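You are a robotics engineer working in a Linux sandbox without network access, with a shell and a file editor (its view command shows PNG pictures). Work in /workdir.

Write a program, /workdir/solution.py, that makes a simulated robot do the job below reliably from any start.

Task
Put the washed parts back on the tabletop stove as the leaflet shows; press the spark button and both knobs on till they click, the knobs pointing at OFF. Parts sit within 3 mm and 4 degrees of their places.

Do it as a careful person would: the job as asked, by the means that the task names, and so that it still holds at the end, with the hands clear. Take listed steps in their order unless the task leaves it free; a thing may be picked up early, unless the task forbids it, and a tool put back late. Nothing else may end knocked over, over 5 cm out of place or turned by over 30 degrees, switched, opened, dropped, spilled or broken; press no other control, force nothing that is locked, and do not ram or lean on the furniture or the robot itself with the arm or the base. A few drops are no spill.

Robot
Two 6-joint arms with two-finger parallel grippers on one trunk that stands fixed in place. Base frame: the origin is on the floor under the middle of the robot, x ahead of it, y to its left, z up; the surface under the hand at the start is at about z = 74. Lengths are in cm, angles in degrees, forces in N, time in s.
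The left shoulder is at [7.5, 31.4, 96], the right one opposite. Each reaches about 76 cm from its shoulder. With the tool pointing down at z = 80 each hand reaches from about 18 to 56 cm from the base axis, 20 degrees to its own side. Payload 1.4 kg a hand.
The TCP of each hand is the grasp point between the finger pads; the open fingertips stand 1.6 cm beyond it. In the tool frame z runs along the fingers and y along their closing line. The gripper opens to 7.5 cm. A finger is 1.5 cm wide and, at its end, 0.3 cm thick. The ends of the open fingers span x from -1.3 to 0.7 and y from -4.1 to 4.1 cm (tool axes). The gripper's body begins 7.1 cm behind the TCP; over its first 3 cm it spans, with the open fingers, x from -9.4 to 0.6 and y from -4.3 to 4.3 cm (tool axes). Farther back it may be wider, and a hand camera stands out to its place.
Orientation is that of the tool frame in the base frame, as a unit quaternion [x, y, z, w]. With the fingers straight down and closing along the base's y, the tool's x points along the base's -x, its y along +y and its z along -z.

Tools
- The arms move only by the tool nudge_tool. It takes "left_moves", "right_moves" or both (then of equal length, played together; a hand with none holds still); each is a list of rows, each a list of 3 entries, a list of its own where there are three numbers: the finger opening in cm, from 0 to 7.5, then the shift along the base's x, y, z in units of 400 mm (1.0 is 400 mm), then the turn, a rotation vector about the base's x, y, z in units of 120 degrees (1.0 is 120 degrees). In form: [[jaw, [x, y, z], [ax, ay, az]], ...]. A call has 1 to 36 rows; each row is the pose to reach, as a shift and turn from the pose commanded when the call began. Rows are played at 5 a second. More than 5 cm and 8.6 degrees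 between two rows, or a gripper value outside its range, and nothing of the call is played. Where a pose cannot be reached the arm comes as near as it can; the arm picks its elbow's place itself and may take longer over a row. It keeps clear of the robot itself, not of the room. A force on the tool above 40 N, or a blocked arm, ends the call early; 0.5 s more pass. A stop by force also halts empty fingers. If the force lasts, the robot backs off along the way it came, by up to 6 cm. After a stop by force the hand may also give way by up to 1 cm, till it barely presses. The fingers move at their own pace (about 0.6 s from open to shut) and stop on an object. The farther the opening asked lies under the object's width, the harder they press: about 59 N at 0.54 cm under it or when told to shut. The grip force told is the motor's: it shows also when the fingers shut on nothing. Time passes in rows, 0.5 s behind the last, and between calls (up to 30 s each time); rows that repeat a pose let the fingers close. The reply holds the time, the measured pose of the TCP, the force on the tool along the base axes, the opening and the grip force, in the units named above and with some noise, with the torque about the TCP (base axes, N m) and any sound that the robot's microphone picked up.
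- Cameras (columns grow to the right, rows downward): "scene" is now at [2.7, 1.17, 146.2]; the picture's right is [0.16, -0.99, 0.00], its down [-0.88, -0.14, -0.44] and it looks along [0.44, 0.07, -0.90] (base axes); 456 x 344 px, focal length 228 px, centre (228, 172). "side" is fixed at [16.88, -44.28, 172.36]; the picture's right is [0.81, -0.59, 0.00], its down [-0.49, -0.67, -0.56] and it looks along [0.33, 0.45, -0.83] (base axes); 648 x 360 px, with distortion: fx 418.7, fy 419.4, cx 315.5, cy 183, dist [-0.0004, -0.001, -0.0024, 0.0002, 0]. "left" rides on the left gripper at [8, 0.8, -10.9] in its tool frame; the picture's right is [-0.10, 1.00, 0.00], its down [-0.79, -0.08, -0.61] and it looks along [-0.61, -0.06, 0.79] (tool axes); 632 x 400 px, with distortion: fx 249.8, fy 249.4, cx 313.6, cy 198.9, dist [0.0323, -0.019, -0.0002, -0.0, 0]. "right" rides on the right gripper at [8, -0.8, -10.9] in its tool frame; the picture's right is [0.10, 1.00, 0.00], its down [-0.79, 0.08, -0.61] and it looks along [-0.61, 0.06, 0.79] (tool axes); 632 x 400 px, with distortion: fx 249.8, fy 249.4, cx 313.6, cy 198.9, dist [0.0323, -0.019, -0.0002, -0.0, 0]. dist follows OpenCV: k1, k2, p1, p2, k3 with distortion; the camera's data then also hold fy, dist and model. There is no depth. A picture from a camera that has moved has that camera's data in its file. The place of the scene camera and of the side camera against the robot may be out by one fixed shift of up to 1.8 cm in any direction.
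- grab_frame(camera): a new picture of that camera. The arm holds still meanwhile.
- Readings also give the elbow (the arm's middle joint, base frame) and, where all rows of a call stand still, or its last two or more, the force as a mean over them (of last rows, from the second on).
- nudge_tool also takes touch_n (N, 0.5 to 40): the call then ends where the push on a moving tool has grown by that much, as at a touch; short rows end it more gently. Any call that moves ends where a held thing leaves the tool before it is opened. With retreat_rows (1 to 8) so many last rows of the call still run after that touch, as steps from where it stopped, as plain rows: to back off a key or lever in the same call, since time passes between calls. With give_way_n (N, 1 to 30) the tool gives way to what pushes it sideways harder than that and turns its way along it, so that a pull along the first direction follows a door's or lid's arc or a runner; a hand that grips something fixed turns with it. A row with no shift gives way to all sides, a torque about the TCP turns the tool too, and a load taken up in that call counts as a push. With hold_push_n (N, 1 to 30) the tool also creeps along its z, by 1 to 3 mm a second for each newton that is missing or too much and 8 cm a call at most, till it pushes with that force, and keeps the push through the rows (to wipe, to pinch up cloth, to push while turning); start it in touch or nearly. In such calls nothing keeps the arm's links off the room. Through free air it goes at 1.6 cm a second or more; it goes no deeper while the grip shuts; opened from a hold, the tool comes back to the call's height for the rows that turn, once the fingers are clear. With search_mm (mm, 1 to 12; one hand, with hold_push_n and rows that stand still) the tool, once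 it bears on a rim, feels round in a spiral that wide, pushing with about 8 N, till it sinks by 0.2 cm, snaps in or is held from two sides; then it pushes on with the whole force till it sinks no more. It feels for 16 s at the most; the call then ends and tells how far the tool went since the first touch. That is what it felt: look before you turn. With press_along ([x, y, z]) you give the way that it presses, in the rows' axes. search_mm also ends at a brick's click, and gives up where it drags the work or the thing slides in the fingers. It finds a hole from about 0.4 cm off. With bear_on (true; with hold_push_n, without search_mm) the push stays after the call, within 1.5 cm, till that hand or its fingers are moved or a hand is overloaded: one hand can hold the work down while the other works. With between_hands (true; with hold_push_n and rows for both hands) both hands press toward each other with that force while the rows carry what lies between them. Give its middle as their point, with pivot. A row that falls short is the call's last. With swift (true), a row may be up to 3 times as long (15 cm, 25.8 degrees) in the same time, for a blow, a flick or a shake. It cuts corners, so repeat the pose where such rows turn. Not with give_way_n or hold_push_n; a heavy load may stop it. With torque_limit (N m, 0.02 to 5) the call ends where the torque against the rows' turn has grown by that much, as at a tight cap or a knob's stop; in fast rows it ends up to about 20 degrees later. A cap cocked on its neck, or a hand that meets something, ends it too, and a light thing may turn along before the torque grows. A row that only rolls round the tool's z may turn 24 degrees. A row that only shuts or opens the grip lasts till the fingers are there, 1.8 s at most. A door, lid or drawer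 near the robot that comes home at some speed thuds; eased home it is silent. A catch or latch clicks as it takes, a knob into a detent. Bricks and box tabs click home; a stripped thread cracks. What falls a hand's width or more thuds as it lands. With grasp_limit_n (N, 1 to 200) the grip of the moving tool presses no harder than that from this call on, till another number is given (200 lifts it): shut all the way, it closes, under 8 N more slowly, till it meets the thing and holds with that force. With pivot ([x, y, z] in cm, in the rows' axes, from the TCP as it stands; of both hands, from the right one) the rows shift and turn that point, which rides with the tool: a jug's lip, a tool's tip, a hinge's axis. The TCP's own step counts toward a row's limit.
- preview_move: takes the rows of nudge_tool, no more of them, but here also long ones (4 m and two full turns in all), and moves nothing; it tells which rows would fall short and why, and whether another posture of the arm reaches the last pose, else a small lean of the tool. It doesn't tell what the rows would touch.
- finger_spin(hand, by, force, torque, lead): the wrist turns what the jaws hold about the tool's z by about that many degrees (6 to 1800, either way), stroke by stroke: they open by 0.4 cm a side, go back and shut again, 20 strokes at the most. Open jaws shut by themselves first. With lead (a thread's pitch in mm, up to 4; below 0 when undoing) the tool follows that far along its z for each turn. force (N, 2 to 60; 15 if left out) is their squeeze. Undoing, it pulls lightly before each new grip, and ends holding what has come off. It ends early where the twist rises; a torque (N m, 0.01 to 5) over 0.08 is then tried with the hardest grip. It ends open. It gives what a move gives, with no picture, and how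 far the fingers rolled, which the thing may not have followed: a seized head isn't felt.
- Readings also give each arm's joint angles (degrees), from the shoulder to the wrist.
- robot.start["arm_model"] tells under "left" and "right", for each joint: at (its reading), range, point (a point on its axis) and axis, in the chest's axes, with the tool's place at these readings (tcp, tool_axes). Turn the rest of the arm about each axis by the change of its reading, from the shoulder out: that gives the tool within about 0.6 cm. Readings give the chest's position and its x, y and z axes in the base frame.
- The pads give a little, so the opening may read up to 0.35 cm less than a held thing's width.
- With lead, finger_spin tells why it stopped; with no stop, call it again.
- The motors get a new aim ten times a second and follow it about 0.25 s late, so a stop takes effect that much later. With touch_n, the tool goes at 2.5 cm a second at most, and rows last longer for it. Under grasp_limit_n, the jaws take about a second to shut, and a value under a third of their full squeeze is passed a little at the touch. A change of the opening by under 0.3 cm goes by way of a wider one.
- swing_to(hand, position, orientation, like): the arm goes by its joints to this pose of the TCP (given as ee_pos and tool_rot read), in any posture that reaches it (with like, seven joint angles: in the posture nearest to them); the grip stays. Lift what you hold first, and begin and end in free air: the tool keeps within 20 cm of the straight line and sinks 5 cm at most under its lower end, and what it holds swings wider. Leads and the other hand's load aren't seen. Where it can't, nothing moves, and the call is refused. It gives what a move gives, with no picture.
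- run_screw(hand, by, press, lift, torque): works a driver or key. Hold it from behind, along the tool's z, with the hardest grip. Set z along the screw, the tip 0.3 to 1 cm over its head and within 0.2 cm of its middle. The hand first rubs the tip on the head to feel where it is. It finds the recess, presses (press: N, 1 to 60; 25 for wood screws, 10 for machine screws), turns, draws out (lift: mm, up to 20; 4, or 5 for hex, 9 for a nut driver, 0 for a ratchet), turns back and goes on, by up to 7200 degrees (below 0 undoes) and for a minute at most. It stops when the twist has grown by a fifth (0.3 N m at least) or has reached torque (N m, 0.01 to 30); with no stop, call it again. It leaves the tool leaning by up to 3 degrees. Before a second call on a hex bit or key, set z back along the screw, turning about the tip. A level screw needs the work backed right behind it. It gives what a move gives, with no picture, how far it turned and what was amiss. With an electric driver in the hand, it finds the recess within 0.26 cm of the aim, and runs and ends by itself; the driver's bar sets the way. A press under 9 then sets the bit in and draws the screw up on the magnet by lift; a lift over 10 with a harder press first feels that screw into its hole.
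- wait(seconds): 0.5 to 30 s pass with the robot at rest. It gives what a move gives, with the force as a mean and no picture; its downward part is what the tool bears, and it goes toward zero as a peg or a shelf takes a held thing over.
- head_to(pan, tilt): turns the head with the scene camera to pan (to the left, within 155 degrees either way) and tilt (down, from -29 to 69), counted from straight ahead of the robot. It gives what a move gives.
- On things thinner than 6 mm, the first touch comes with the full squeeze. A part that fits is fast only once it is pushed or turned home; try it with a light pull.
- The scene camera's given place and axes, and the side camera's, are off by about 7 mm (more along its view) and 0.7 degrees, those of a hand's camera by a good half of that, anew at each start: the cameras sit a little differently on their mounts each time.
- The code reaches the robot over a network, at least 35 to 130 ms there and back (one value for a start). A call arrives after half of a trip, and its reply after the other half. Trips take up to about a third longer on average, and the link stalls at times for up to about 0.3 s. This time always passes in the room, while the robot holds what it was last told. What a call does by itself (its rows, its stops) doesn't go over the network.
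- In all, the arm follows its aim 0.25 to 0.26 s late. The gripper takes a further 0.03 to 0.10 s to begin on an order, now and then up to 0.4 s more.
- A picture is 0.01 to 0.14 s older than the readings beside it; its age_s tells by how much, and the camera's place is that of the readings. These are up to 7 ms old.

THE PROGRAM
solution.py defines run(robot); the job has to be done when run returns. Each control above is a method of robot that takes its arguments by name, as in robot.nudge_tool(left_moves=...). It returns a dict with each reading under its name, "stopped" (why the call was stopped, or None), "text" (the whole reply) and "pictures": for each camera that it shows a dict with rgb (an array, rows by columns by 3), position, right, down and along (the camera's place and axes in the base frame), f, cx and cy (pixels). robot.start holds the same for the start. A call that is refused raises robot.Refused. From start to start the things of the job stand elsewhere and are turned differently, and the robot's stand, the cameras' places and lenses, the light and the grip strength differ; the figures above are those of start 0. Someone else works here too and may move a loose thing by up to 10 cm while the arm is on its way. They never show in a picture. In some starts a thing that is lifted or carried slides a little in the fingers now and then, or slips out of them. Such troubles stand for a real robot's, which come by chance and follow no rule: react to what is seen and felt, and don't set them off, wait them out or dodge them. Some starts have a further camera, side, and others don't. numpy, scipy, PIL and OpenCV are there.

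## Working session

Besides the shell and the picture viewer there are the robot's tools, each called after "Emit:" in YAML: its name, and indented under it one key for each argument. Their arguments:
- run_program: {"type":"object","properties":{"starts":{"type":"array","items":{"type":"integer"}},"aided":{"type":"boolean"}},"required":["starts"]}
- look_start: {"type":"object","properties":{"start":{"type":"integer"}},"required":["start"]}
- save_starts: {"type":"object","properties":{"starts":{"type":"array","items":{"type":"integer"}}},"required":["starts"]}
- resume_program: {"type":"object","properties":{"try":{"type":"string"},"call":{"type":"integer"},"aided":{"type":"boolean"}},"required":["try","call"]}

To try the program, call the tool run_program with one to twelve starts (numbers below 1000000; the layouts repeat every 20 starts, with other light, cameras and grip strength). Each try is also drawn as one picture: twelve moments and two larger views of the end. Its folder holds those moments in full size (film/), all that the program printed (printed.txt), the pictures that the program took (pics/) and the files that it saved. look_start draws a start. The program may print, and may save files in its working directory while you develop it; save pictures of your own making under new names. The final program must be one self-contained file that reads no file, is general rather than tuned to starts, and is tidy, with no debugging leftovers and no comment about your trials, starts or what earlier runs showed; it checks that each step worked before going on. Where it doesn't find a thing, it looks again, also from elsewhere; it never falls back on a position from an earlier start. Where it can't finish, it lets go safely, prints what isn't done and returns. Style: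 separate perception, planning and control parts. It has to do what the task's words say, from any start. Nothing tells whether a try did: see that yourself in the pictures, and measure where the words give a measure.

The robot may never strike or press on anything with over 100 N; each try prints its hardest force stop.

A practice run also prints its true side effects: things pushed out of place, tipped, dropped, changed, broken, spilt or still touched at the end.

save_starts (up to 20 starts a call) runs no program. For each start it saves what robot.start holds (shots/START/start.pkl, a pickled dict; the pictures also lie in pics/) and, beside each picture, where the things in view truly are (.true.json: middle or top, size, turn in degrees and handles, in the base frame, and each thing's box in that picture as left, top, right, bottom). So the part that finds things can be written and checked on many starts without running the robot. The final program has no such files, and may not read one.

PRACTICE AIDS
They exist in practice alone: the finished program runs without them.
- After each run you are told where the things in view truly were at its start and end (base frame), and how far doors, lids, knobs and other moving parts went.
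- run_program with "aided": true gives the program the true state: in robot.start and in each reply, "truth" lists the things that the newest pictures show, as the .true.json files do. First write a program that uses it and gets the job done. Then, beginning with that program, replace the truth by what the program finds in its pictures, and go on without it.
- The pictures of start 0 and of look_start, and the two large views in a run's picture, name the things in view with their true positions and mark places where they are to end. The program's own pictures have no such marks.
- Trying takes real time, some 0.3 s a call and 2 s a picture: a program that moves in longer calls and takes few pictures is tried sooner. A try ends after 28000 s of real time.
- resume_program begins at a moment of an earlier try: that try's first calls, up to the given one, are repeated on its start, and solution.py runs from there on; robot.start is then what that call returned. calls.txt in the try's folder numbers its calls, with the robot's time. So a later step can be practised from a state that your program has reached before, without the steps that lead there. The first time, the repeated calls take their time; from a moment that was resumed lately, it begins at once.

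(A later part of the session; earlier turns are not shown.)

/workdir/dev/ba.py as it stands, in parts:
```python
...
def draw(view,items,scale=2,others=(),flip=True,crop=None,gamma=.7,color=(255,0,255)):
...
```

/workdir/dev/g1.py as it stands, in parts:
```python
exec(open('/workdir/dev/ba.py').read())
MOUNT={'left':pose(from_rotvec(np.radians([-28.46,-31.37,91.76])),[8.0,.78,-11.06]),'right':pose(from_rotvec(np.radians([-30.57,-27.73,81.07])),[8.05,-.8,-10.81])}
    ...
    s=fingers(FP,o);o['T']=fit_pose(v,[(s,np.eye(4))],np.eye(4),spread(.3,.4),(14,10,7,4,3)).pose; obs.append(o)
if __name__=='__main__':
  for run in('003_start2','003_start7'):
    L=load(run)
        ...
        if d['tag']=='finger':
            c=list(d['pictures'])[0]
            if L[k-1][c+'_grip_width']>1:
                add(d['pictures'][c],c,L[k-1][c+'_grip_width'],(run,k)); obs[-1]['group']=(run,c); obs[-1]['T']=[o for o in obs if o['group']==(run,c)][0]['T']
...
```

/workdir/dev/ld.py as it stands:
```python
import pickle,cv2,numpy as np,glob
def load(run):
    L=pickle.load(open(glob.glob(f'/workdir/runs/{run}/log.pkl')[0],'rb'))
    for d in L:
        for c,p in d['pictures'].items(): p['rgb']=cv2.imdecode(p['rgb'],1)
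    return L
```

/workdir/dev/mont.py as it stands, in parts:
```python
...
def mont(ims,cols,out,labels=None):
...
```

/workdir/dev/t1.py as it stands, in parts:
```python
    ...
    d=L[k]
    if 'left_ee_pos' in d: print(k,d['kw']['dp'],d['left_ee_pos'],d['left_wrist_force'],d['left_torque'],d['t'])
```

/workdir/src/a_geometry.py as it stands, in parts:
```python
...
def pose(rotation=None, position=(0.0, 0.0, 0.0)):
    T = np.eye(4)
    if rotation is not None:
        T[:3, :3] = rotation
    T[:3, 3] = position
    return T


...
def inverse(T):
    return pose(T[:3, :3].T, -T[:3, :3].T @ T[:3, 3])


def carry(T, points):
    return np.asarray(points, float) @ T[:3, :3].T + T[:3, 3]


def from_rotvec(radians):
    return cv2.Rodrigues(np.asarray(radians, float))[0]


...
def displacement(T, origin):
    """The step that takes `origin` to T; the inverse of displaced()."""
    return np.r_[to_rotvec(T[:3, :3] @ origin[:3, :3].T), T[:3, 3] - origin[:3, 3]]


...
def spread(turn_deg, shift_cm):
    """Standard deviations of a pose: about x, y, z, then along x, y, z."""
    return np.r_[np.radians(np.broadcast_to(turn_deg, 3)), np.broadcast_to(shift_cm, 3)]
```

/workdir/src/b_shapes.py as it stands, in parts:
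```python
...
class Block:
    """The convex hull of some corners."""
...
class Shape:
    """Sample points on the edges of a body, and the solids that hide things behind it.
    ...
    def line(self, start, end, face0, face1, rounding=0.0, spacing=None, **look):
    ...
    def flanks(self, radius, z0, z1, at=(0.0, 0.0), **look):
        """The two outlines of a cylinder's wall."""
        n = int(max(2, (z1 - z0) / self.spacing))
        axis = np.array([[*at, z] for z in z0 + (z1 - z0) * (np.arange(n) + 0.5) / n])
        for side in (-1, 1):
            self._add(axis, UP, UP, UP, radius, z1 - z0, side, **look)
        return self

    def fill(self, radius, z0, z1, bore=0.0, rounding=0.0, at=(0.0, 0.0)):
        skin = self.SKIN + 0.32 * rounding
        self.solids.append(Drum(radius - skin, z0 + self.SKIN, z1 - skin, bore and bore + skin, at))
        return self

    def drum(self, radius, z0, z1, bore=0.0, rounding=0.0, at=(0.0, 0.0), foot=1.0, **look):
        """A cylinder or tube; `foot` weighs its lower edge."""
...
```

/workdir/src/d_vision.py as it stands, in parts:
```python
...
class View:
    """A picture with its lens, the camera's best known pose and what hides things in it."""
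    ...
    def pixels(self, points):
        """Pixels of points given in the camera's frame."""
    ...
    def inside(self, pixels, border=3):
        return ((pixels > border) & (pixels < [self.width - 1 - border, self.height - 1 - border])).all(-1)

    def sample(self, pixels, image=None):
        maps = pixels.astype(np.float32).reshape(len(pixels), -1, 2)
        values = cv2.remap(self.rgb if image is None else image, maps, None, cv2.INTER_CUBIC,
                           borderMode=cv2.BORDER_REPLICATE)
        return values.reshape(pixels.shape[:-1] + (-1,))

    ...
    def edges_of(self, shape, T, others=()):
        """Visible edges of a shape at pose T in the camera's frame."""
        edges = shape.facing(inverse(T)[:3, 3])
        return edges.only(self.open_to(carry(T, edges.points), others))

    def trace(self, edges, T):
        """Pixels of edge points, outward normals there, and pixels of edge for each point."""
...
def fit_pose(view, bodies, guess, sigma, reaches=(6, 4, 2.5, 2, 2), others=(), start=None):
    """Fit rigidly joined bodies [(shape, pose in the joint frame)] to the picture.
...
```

```bash
cd /workdir && cat > src/c_models.py <<'E'
# ======================================================================================
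# Models of the gripper, the stove and its parts
# ======================================================================================

def gripper_shape(hand, opening):
    """The fingers' outline and the solids of the whole gripper, in the tool's frame."""
    shape = Shape(tone=-1, spacing=0.3)
    plate_side = 1 if hand == 'left' else -1
    for side in (1, -1):
        def at(*corners):
            return np.array(corners) * [1, side, 1] + [0, side * opening / 2, 0]

        tip, knee, root, pad, heel, back, top = at(
            (0.61, 0.278, 1.6), (0.64, 0.744, -1.13), (0.65, 2.12, -4.4), (0.61, 0.01, 1.6),
            (-0.47, 0.01, 1.62), (-1.73, 0.01, 0.19), (-4.96, 0.226, -3.38))
        inner, front = [0, -side, 0], [1, 0, 0]
        shape.line(tip, knee, front, [-1, side, 0]).line(knee, root, front, [-1, side, 0])
        shape.line(pad, tip, front, UP, spacing=0.1).line(pad, heel, inner, UP, spacing=0.2)
        shape.line(heel, back, inner, [-1, 0, 1]).line(back, top, inner, [-1, 0, 1])
        waist = [(0.64, 0.0, -1.13), (0.64, 0.75, -1.13), (-2.93, 0.08, -1.13), (-2.93, 0.75, -1.13)]
        end = [(0.61, 0.0, 1.6), (0.61, 0.28, 1.6), (-0.47, 0.0, 1.62), (-0.47, 0.28, 1.62),
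               (-1.73, 0.0, 0.19), (-1.73, 0.5, 0.19)]
        base = [(0.66, 2.55, -5.3), (0.66, 2.6, -7.2), (0.66, 0.1, -7.2), (-8.4, 0.45, -7.2),
                (-8.4, 2.6, -7.2), (-6.7, 2.55, -5.3)]
        shape.solids += [Block(at(*end, *waist), 0.08), Block(at(*waist, *base), 0.12)]
        if side == plate_side:
            shape.solids.append(Block(at(*box((-9.4, 0.7), (-3.4, 2.8), (-8.4, -6.2)))))
    shape.solids.append(Block(box((-9.4, 0.7), (-4.5, 4.5), (-18.0, -7.0))))
    return shape


def box(xs, ys, zs):
    return [(x, y, z) for x in xs for y in ys for z in zs]


def finger_outline(hand, opening):
    shape = gripper_shape(hand, opening)
    shape.solids = []
    return shape


E
cat > dev/s1.py <<'E'
exec(open('/workdir/dev/ba.py').read())
MOUNT={'left':pose(from_rotvec(np.radians([-28.46,-31.37,91.76])),[8.0,.78,-11.06]),'right':pose(from_rotvec(np.radians([-30.57,-27.73,81.07])),[8.05,-.8,-10.81])}
SP=dict(hx=13,hy=19,rb=.5,bx=4.2,by=9.75,sr=3.0,sh=.7,srd=.12,jL=1.0,jS=.7,jh=2.0,jt=.15,jz=.35,kx=-8.8,ky=9.75,kr=.4,kh=1.1,kt=.13,kz=.25,
  xo=-5.17,xt=-6.26,xh=-8.83,yh=3.43,xl=-11.9,xs=-11.38,yo=0,yt=0,yl=0,ys=0,px=-8.8)
def peg(s,r,z0,z1,t,tz,at):
    s.flanks(r,z0,z1-tz,at).rim(r,z0,-90,0,at=at)
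    a=np.degrees(np.arctan2(t,tz))
    s.rim(r,z1-tz,0,a,at=at,crease=0).rim(r-t,z1,a,90,at=at,crease=0).fill(r,z0,z1-tz,at=at).fill(r-t,z0,z1,at=at)
def stove(P,o=None):
    s=Shape(tone=-1)
    for sg in(1,-1):
        s.line([sg*P['hx'],-P['hy']+1,0],[sg*P['hx'],P['hy']-1,0],UP,[sg,0,0],P['rb'],1.0,tone=1,crease=0)
        s.line([-P['hx']+1,sg*P['hy'],0],[P['hx']-1,sg*P['hy'],0],UP,[0,sg,0],P['rb'],1.0,tone=1,crease=0)
        at=(P['bx'],sg*P['by'])
        s.drum(P['sr'],0,P['sh'],rounding=P['srd'],at=at,crease=0)
        peg(s,P['jL' if sg>0 else 'jS'],P['sh'],P['jh'],P['jt'],P['jz'],at)
        y=sg*P['ky']
        peg(s,P['kr'],0,P['kh'],P['kt'],P['kz'],(P['kx'],y))
        s.marks+=[(P['xo'],y+P['yo'],.72,1.9),(P['xt'],y+P['yt'],.6,.9),(P['xh'],y+P['yh'],.9,1.2),(P['xl'],y+P['yl'],.7,1.4)]
    peg(s,P['kr'],0,P['kh'],P['kt'],P['kz'],(P['px'],0))
    s.marks.append((P['xs'],P['ys'],.8,2.5))
    return s
def calib(p,hand,w):
    v=View(p);v.camera=MOUNT[hand]; s=finger_outline(hand,w)
    T=fit_pose(v,[(s,np.eye(4))],np.eye(4),spread(.3,.4),(20,14,10,7,4,3,2)).pose
    return inverse(T)@MOUNT[hand]
def coarse(v,s,T,R=30):
    Tc=inverse(v.camera)@T; e=v.edges_of(s,Tc); px,n,ext=v.trace(e,Tc)
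    g=cv2.GaussianBlur(v.rgb.mean(2),(0,0),2); gx=cv2.Sobel(g,-1,1,0)/8/(g+30); gy=cv2.Sobel(g,-1,0,1)/8/(g+30)
    best=None
    for rz_ in np.radians(np.arange(-6,7,2)):
      for a in np.radians(np.arange(-8,8.1,.6)):
        bs=np.radians(np.arange(-8,8.1,.6))
        P=carry(Tc,e.points)
        Rs=np.array([from_rotvec([a,b,rz_]) for b in bs]); U=v.pixels(np.einsum('kij,nj->kni',Rs,P))
        val=(v.sample(U,gx)[...,0]*n[:,0]+v.sample(U,gy)[...,0]*n[:,1])*-e.tone
        sc=(np.clip(val,0,.03)*ext*v.inside(U)).sum(1); k=sc.argmax()
        if best is None or sc[k]>best[0]: best=(sc[k],Rs[k])
    return v.camera@pose(best[1])@Tc
if __name__=='__main__':
  obs=[];S=stove(SP)
  for run,st in(('003_start2',[45,3,80]),('003_start7',[40,8,80])):
    L=load(run);mount={};corr={}
    for k,d in enumerate(L):
        if d['tag'] in('finger','view','small'):
            c=list(d['pictures'])[0];w=L[k-1][c+'_grip_width']
            if c not in mount: mount[c]=calib(d['pictures'][c],c,w)
            elif d['tag']=='finger': continue
            v=View(d['pictures'][c]); v.screens=[(gripper_shape(c,w),inverse(mount[c]))]
            tool=v.stated@inverse(MOUNT[c]); G=pose(None,st)
            v.camera=pose(corr.get(c,np.eye(3))@tool[:3,:3],tool[:3,3])@mount[c]
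            T=coarse(v,S,G)
            f=fit_pose(v,[(S,np.eye(4))],T,spread(3,1.5),(14,10,7,4,3,2,2))
            true=G@inverse(f.pose)@v.camera@inverse(mount[c]); dd=displacement(true,tool)
            if c not in corr: corr[c]=from_rotvec(dd[:3])
            print(run,c,k,np.degrees(dd[:3]).round(2),dd[3:].round(2),round(f.support,2),round(f.seen))
            obs.append(dict(view=v,T=f.pose,guess=f.pose,sigma=spread(5,3),name=(run,c,k),tool=tool,mount=mount[c],G=G,q=L[k-1][c+'_joint angles'],support=f.support,tag=d['tag'],F=L[k-1][c+'_wrist_force']))
  pickle.dump(obs,open('dev/sobs.pkl','wb'))
  mont([draw(o['view'],[(S,o['T'])],1.5) for o in obs[1:7]],2,'v/a.png')
E
time python3 dev/s1.py
```

```text
003_start2 left 7 [4.87 0.89 1.14] [ 0.52  1.11 -0.42] 0.75 1039
003_start2 left 17 [4.72 1.58 1.45] [ 0.41  1.41 -0.81] 0.83 1110
003_start2 left 19 [4.85 1.97 1.52] [ 0.07  0.76 -0.37] 0.76 1316
003_start2 left 21 [3.26 3.47 0.92] [ 0.42  0.89 -0.63] 0.86 966
003_start2 left 23 [4.88 1.18 1.34] [ 0.42  1.2  -0.5 ] 0.79 1250
003_start2 left 25 [4.76 1.75 0.56] [ 0.82  1.01 -0.  ] 0.86 1067
003_start2 left 27 [4.9  1.97 1.55] [ 0.07  0.86 -0.53] 0.82 1335
003_start2 left 29 [4.91 1.98 1.5 ] [ 0.03  0.78 -0.51] 0.8 1367
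003_start2 left 31 [4.88 1.91 1.75] [ 0.17  0.96 -0.47] 0.81 1350
003_start2 left 33 [4.9  1.96 1.71] [ 0.2   0.95 -0.45] 0.81 1330
003_start2 left 35 [4.94 1.93 1.76] [ 0.11  0.93 -0.5 ] 0.81 1347
003_start2 left 37 [3.63 2.51 1.48] [ 0.2   0.88 -0.93] 0.8 995
003_start2 left 39 [5.1  1.19 0.88] [ 0.46  0.92 -0.41] 0.79 1283
003_start2 left 41 [ 5.39  0.17 -1.31] [-0.26  0.76 -1.14] 0.49 726
003_start2 left 43 [4.33 1.78 1.19] [ 0.37  0.75 -0.8 ] 0.93 647
003_start2 left 45 [5.03 2.66 2.25] [ 0.46  1.46 -0.85] 0.9 1269
003_start2 left 47 [4.59 2.2  1.16] [ 0.19  0.74 -0.33] 0.77 1345
003_start2 left 49 [4.56 2.41 1.19] [ 0.18  0.76 -0.39] 0.76 1333
003_start2 left 51 [4.52 2.1  1.4 ] [ 0.24  0.85 -0.35] 0.78 1324
003_start2 left 53 [4.57 2.15 1.39] [ 0.23  0.86 -0.35] 0.77 1330
003_start2 left 55 [4.53 2.14 1.42] [ 0.25  0.89 -0.36] 0.77 1329
003_start2 left 57 [5.52 1.09 1.68] [ 0.48  1.2  -0.37] 0.84 1238
003_start2 left 59 [5.7  1.02 1.04] [1.33 1.06 0.13] 0.86 1311
003_start2 left 61 [5.25 2.18 1.44] [ 0.83  1.38 -0.11] 0.88 1270
003_start2 left 63 [5.16 1.36 1.09] [ 0.27  0.75 -0.17] 0.77 1231
003_start2 left 65 [5.05 0.8  1.35] [0.46 0.89 0.05] 0.79 1329
003_start2 left 67 [4.72 1.45 0.53] [ 0.4   0.92 -0.37] 0.78 1074
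003_start2 left 69 [4.65 1.48 0.59] [ 0.38  0.88 -0.38] 0.77 1069
003_start2 left 71 [4.68 1.26 0.94] [ 0.46  1.02 -0.31] 0.79 1080
003_start2 left 73 [4.79 1.37 0.92] [ 0.44  1.02 -0.33] 0.77 1077
003_start2 left 75 [4.72 1.31 0.9 ] [ 0.51  1.05 -0.35] 0.78 1082
003_start2 left 77 [6.98 4.52 1.78] [-0.55  1.95 -2.41] 0.75 1186
003_start2 left 79 [4.96 3.16 1.25] [ 0.61  1.16 -0.29] 0.93 1238
003_start2 left 81 [5.36 2.46 1.56] [ 0.55  1.39 -0.46] 0.82 1284
003_start2 left 83 [4.66 1.3  2.07] [ 0.4   1.15 -0.91] 0.81 1191
003_start2 right 89 [-0.   -0.03 -0.34] [ 0.03 -0.59 -0.7 ] 0.78 853
003_start2 right 99 [0.18 0.02 0.14] [-0.13 -0.4  -0.75] 0.77 1232
003_start2 right 101 [-0.31  0.17 -0.04] [-0.27 -0.23 -0.61] 0.8 1135
003_start2 right 103 [-0.85  0.99 -0.5 ] [ 0.25 -0.69 -0.39] 0.9 1246
003_start2 right 105 [-0.44  1.6  -0.53] [ 0.53 -0.62 -0.45] 0.88 1202
003_start2 right 107 [-0.26  1.   -0.17] [ 0.13 -0.55 -0.45] 0.86 1170
003_start2 right 109 [-0.03  0.86 -0.06] [ 0.13 -0.62 -0.55] 0.84 1156
003_start2 right 111 [-0.06  0.83 -0.05] [ 0.14 -0.62 -0.56] 0.82 1169
003_start2 right 113 [-0.09  0.81  0.16] [-0.01 -0.41 -0.58] 0.84 1152
003_start2 right 115 [-0.09  0.75  0.16] [-0.02 -0.41 -0.54] 0.84 1160
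003_start2 right 117 [-0.08  0.84  0.16] [ 0.02 -0.44 -0.61] 0.83 1156
003_start2 right 119 [0.68 0.65 0.65] [ 0.11 -0.41 -0.68] 0.79 1071
003_start2 right 121 [-0.57  0.92 -0.55] [ 0.18 -0.54 -0.34] 0.87 1220
003_start2 right 123 [-0.37  0.85 -0.53] [-0.02  0.06 -0.27] 0.77 1130
003_start2 right 125 [-1.22  0.2  -0.48] [-0.07 -0.18 -0.71] 0.94 900
003_start2 right 127 [ 0.11  0.96 -0.05] [ 0.22 -0.62 -0.61] 0.87 1043
003_start2 right 129 [-0.29  1.63 -0.59] [ 0.41 -0.24 -0.5 ] 0.79 863
003_start2 right 131 [ 2.07  1.75 -0.91] [ 0.54 -0.86 -0.53] 0.83 860
003_start2 right 133 [-0.56  1.63 -0.64] [ 0.39 -0.19 -0.47] 0.79 871
003_start2 right 135 [-0.61  1.39 -0.67] [ 0.38 -0.25 -0.35] 0.79 881
003_start2 right 137 [ 1.19  1.82 -0.64] [ 0.48 -0.54 -0.54] 0.81 867
003_start2 right 139 [-0.61  0.9  -0.44] [ 0.02 -0.58 -0.26] 0.87 1067
003_start2 right 141 [-1.38  0.11 -0.39] [ 0.31 -0.14 -0.21] 0.86 1239
003_start2 right 143 [0.14 0.03 0.19] [-0.16 -0.38 -0.69] 0.79 1186
003_start2 right 145 [-0.85  0.77 -0.21] [-0.13 -0.38 -0.42] 0.89 1135
003_start2 right 147 [ 0.06  0.46 -0.45] [ 0.13 -0.32 -0.54] 0.78 936
003_start2 right 149 [-0.58  0.25 -0.17] [-0.36 -0.05 -0.64] 0.83 1269
003_start2 right 151 [-0.57  0.18 -0.37] [-0.2  -0.24 -0.56] 0.82 1281
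003_start2 right 153 [-0.64  0.2  -0.18] [-0.38 -0.04 -0.66] 0.83 1266
003_start2 right 155 [-0.52  0.17 -0.13] [-0.43 -0.09 -0.62] 0.84 1243
003_start2 right 157 [-0.57  0.21 -0.2 ] [-0.36 -0.09 -0.63] 0.83 1270
003_start2 right 159 [-0.41  0.98 -0.41] [ 0.11 -0.6  -0.35] 0.87 1210
003_start2 right 161 [-0.56  0.91 -0.11] [ 0.03 -0.54 -0.48] 0.89 1113
003_start2 right 163 [-0.19  0.    0.24] [-0.24 -0.28 -0.68] 0.77 1281
003_start2 right 165 [-0.24  0.52 -0.15] [-0.1  -0.52 -0.5 ] 0.9 1266
003_start7 left 7 [-1.5  1.  -2.3] [-0.02  0.62 -0.52] 0.77 908
003_start7 left 17 [-1.44  1.83 -3.64] [ 0.28  0.62 -0.62] 0.86 831
003_start7 left 19 [-1.29  1.2  -2.43] [-0.07  0.27 -0.5 ] 0.75 1098
003_start7 left 21 [-0.99  0.58 -2.28] [-0.11  0.12 -0.22] 0.81 1275
003_start7 left 23 [-0.79  1.93 -2.85] [ 0.12  0.57 -0.43] 0.79 1075
003_start7 left 25 [ 0.53  2.3  -2.62] [ 0.38  0.3  -0.65] 0.75 830
003_start7 left 27 [-1.08  1.68 -2.54] [-0.17  0.22 -0.79] 0.96 634
003_start7 left 29 [-1.15  1.61 -2.58] [-0.21  0.14 -0.8 ] 0.96 644
003_start7 left 31 [-1.09  1.65 -2.32] [-0.17  0.28 -0.78] 0.95 637
003_start7 left 33 [-1.13  1.68 -2.34] [-0.17  0.27 -0.72] 0.94 641
003_start7 left 35 [-1.1   1.7  -2.33] [-0.19  0.24 -0.77] 0.95 638
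003_start7 left 37 [-1.39  0.94 -2.35] [ 0.14  0.35 -0.55] 0.92 703
003_start7 left 39 [-0.25  1.6  -2.99] [ 0.05  0.59 -0.54] 0.79 1219
003_start7 left 41 [-0.97  2.21 -1.95] [ 0.33  0.38 -0.26] 0.85 1217
003_start7 left 43 [ 1.43  1.09 -2.82] [ 0.18  0.11 -0.56] 0.86 922
003_start7 left 45 [ 0.53  1.4  -2.84] [-0.2   0.49 -0.45] 0.87 1101
003_start7 left 47 [ 0.64  0.93 -3.27] [ 0.6  -0.08 -0.41] 0.89 881
003_start7 left 49 [ 0.62  1.   -3.34] [ 0.55 -0.12 -0.43] 0.9 878
003_start7 left 51 [ 0.66  0.97 -3.12] [ 0.67 -0.   -0.43] 0.9 884
003_start7 left 53 [ 0.64  1.01 -3.21] [ 0.65  0.04 -0.44] 0.87 894
003_start7 left 55 [ 0.69  0.95 -3.1 ] [ 0.67 -0.01 -0.42] 0.89 885
003_start7 left 57 [-1.54  2.31 -2.73] [-0.32  0.   -0.22] 0.81 973
003_start7 left 59 [-1.18  0.9  -2.12] [ 0.01  0.27 -0.43] 0.79 1325
003_start7 left 61 [-1.04  2.19 -1.99] [ 0.66  0.36 -0.56] 0.81 1364
003_start7 left 63 [-1.21  1.07 -2.82] [ 0.26  0.53 -0.33] 0.85 1227
003_start7 left 65 [-1.49  0.75 -2.21] [ 0.01  0.06 -0.24] 0.81 1423
003_start7 left 67 [-0.77  2.4  -2.31] [ 0.48  0.3  -0.23] 0.88 1322
003_start7 left 69 [-0.77  2.47 -2.38] [ 0.47  0.29 -0.23] 0.89 1263
003_start7 left 71 [-0.7   2.41 -2.12] [ 0.62  0.42 -0.21] 0.87 1304
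003_start7 left 73 [-0.65  2.48 -2.15] [ 0.54  0.42 -0.23] 0.88 1290
003_start7 left 75 [-0.69  2.45 -2.11] [ 0.61  0.4  -0.21] 0.87 1304
003_start7 left 77 [-2.45  2.31 -1.77] [-0.35 -0.04 -0.4 ] 0.84 951
003_start7 left 79 [-2.55  2.39 -1.51] [-0.21  0.25 -0.39] 0.89 701
003_start7 left 81 [ 0.09  1.08 -3.3 ] [ 0.63  0.29 -0.79] 0.81 895
003_start7 left 83 [-0.57  1.59 -2.17] [ 0.56  0.4  -0.24] 0.9 925
003_start7 right 89 [-1.23  0.59  1.02] [ 0.29 -0.9  -0.65] 0.75 863
003_start7 right 99 [-2.11  1.84  0.94] [ 0.32 -0.83 -0.73] 0.76 1119
003_start7 right 101 [-1.56  1.09  1.04] [ 0.11 -0.62 -0.68] 0.72 788
003_start7 right 103 [-2.98  0.6   0.94] [-0.08 -0.57 -0.91] 0.78 1340
003_start7 right 105 [-1.35  0.78  0.86] [ 0.21 -0.97 -0.42] 0.83 688
003_start7 right 107 [-1.8   2.01  0.97] [ 0.5  -0.73 -0.77] 0.84 1221
003_start7 right 109 [-2.76  0.42  1.03] [-0.15 -0.43 -0.98] 0.73 1182
003_start7 right 111 [-2.78  0.34  0.71] [-0.01 -0.59 -1.  ] 0.73 1185
003_start7 right 113 [-2.79  0.5   0.97] [-0.2  -0.44 -1.02] 0.74 1194
003_start7 right 115 [-2.78  0.73  1.1 ] [-0.18 -0.46 -1.07] 0.73 1227
003_start7 right 117 [-2.78  0.41  0.93] [-0.17 -0.44 -0.98] 0.74 1200
003_start7 right 119 [-2.62  1.03  1.14] [ 0.13 -0.8  -0.85] 0.8 1204
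003_start7 right 121 [0.07 2.31 2.26] [ 0.37 -0.81 -0.84] 0.86 672
003_start7 right 123 [-1.51  1.02  0.97] [ 0.18 -0.65 -0.69] 0.69 1131
003_start7 right 125 [-1.62  1.67  1.24] [ 0.47 -0.83 -0.41] 0.81 957
003_start7 right 127 [-0.87  1.2   1.33] [ 0.21 -0.55 -0.86] 0.89 664
003_start7 right 129 [-2.37  0.98  1.18] [ 0.36 -0.96 -0.67] 0.87 1163
003_start7 right 131 [-2.31  0.92  1.  ] [ 0.51 -1.03 -0.6 ] 0.86 1135
003_start7 right 133 [-2.36  0.97  1.26] [ 0.3  -0.88 -0.65] 0.87 1224
003_start7 right 135 [-2.36  0.95  1.25] [ 0.29 -0.91 -0.6 ] 0.87 1247
003_start7 right 137 [-2.36  0.96  1.22] [ 0.33 -0.89 -0.66] 0.87 1235
003_start7 right 139 [-2.77  0.42  0.87] [ 0.23 -0.55 -1.  ] 0.9 889
003_start7 right 141 [-2.07  1.01  1.78] [ 0.03 -0.79 -0.87] 0.76 1117
003_start7 right 143 [-1.94  1.1   1.24] [ 0.45 -0.88 -0.78] 0.89 1089
003_start7 right 145 [-2.04  0.52  1.2 ] [ 0.39 -0.8  -0.07] 0.85 1160
003_start7 right 147 [-2.    1.08  1.69] [ 0.05 -0.55 -0.7 ] 0.76 1280
003_start7 right 149 [-2.29  0.89  1.2 ] [ 0.4  -1.1  -0.61] 0.87 1318
003_start7 right 151 [-2.24  0.95  1.15] [ 0.46 -1.11 -0.64] 0.9 1298
003_start7 right 153 [-2.32  0.96  1.38] [ 0.27 -0.99 -0.64] 0.87 1345
003_start7 right 155 [-2.29  0.95  1.44] [ 0.3  -1.01 -0.65] 0.86 1348
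003_start7 right 157 [-2.28  0.95  1.4 ] [ 0.29 -1.02 -0.7 ] 0.87 1351
003_start7 right 159 [-1.61  0.88  1.98] [ 0.2  -0.71 -0.92] 0.77 1060
003_start7 right 161 [-2.    0.7   1.05] [ 0.25 -1.09 -0.62] 0.92 1108
003_start7 right 163 [-1.82  1.16  1.4 ] [ 0.35 -0.92 -0.47] 0.76 1197
003_start7 right 165 [-2.44  1.08  0.83] [ 0.42 -0.82 -0.77] 0.82 1023
real	1m27.235s
user	1m20.158s
sys	0m7.073s
```

View /workdir/v/a.png

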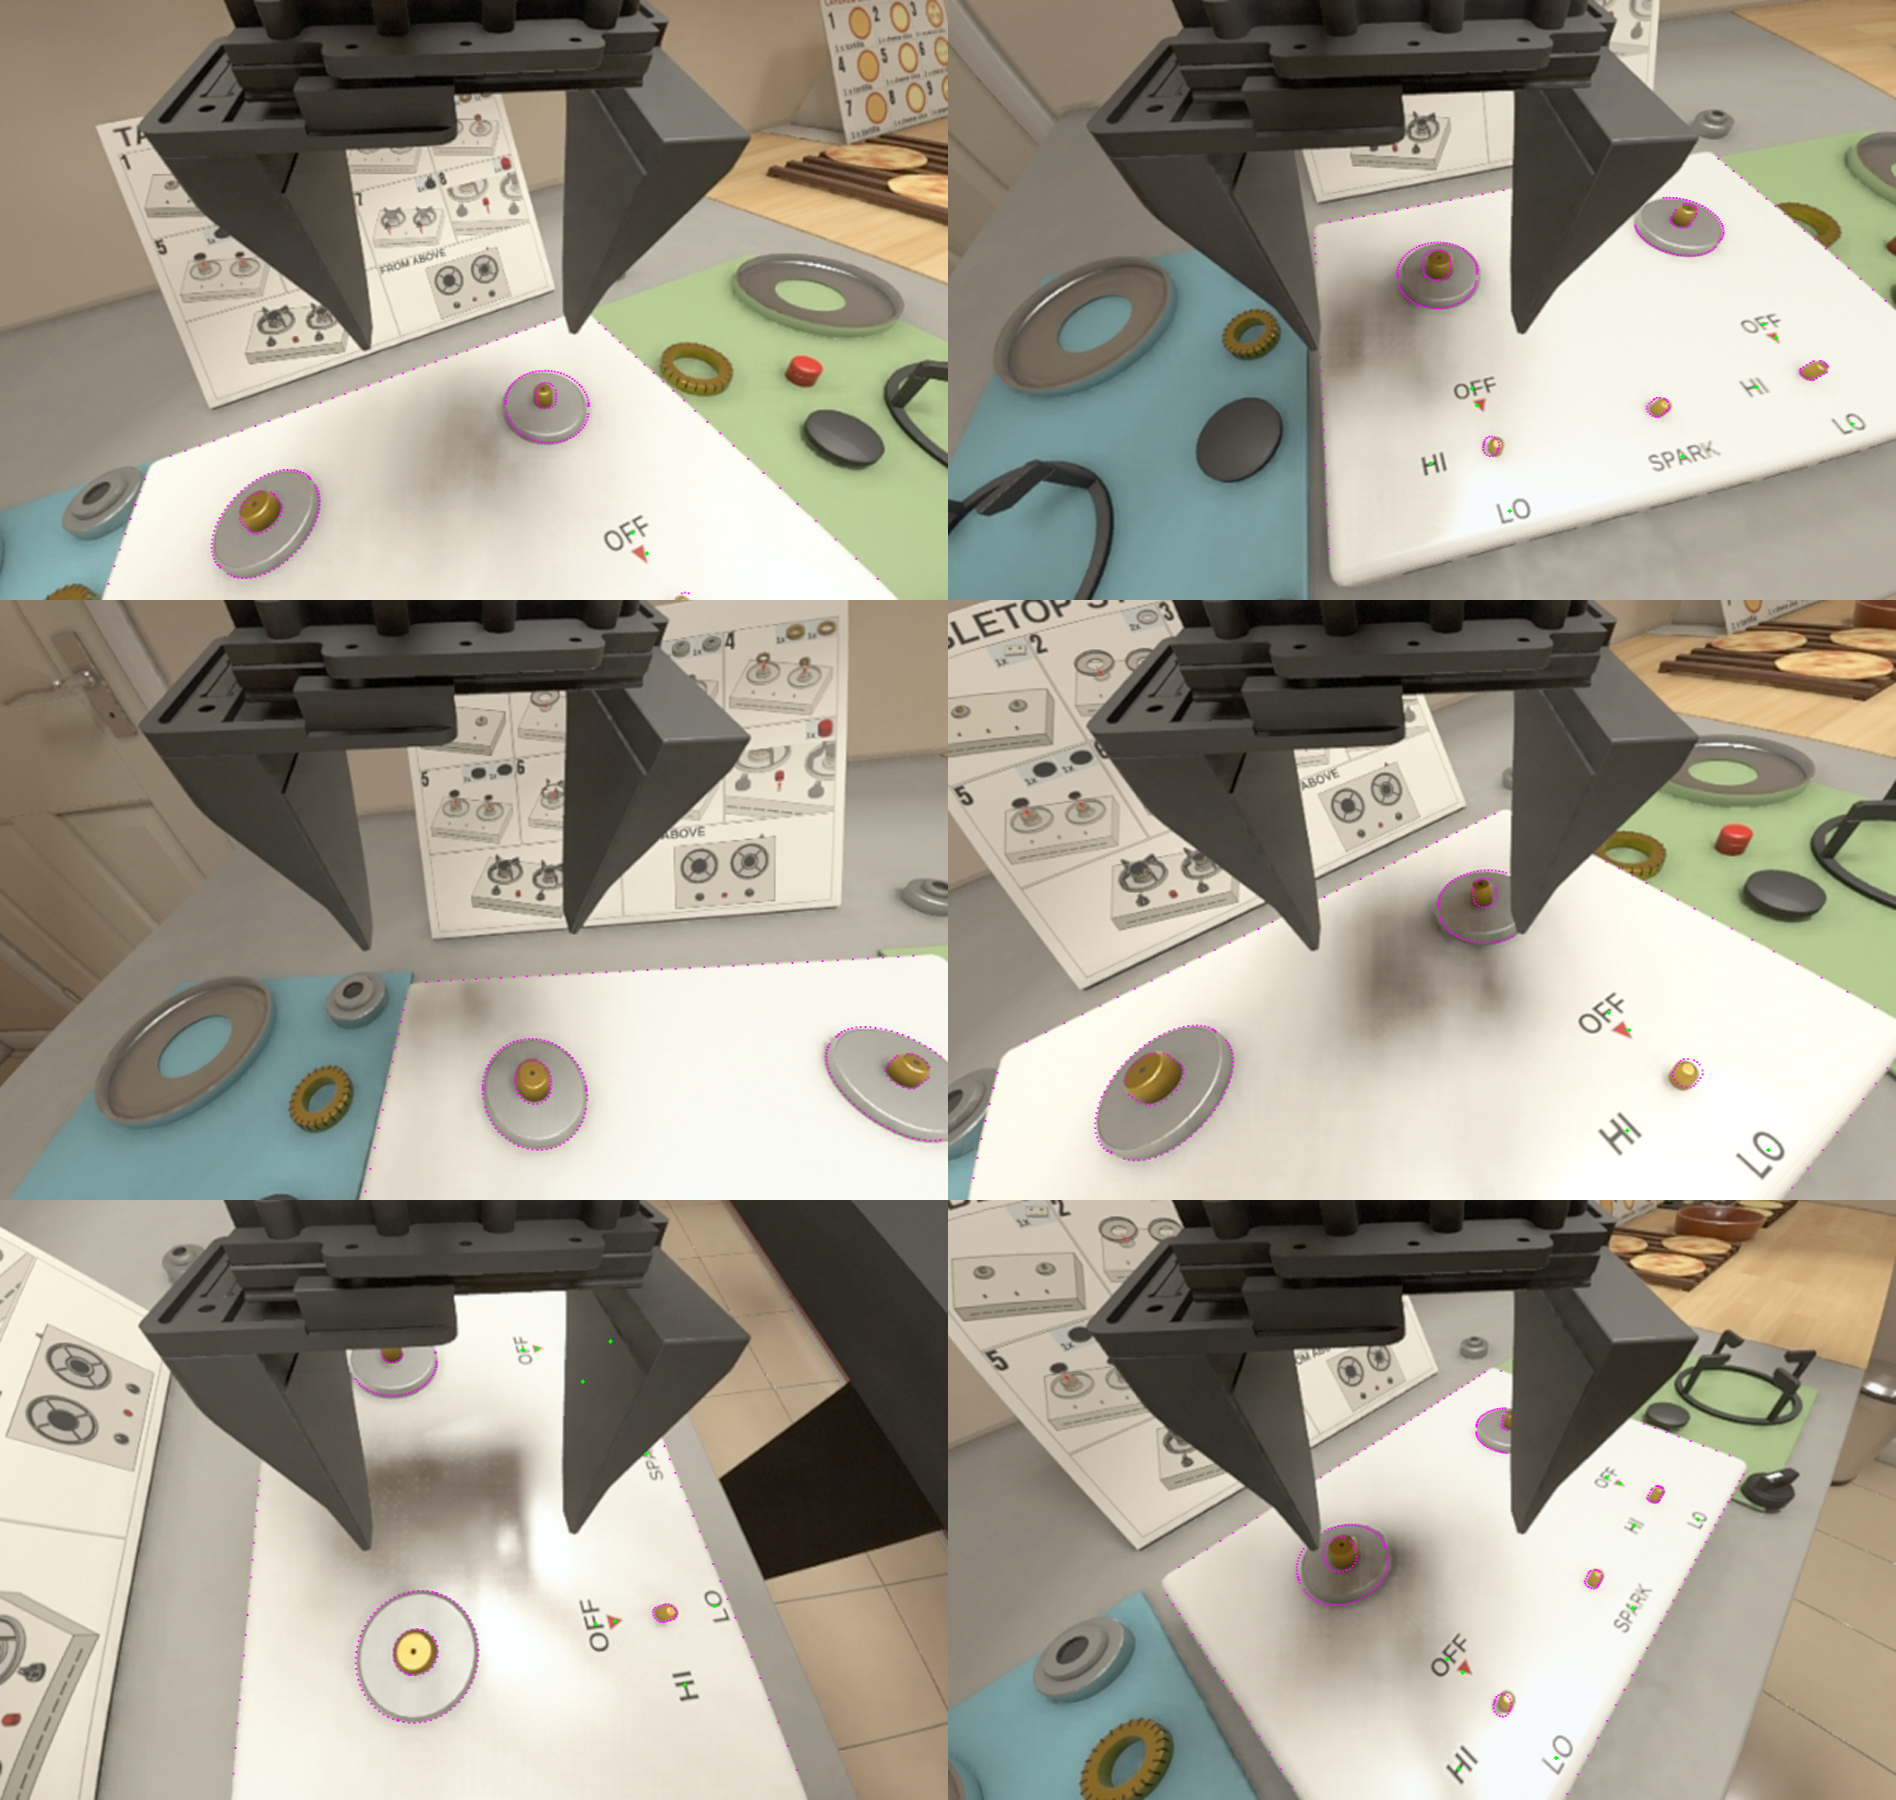

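```bash
cd /workdir && ls -R . | grep -v '\.png$' | grep -v '\.json$' | head -120 && wc -l src/*.py dev/*.py
```

```text
.:
dev
pics
runs
shots
solution.py
src
start0
v

./dev:
FP.pkl
ba.py
ba0.py
base.py
e1.py
e2.py
f0.py
g1.py
ld.py
mont.py
s1.py
sobs.pkl
t1.py

./pics:

./runs:
002_start0
003_start2
003_start7

./runs/002_start0:
calls.txt
film
log.pkl
pics
printed.txt
solution.py

./runs/002_start0/film:

./runs/002_start0/pics:

./runs/003_start2:
calls.txt
film
log.pkl
pics
printed.txt
solution.py

./runs/003_start2/film:

./runs/003_start2/pics:

./runs/003_start7:
calls.txt
film
log.pkl
pics
printed.txt
solution.py

./runs/003_start7/film:

./runs/003_start7/pics:

./shots:
0
1
10
11
12
13
14
15
16
17
18
19
2
3
4
5
6
7
8
9

./shots/0:
pics
start.pkl

./shots/0/pics:

./shots/1:
pics
start.pkl

./shots/1/pics:

./shots/10:
pics
start.pkl

./shots/10/pics:

./shots/11:
pics
start.pkl

./shots/11/pics:

./shots/12:
pics
start.pkl

./shots/12/pics:

   95 src/a_geometry.py
  167 src/b_shapes.py
   41 src/c_models.py
  180 src/d_vision.py
   66 dev/ba.py
   38 dev/ba0.py
   67 dev/base.py
   38 dev/e1.py
   32 dev/e2.py
   31 dev/f0.py
   39 dev/g1.py
    6 dev/ld.py
   20 dev/mont.py
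   59 dev/s1.py
   25 dev/t1.py
  904 total
```

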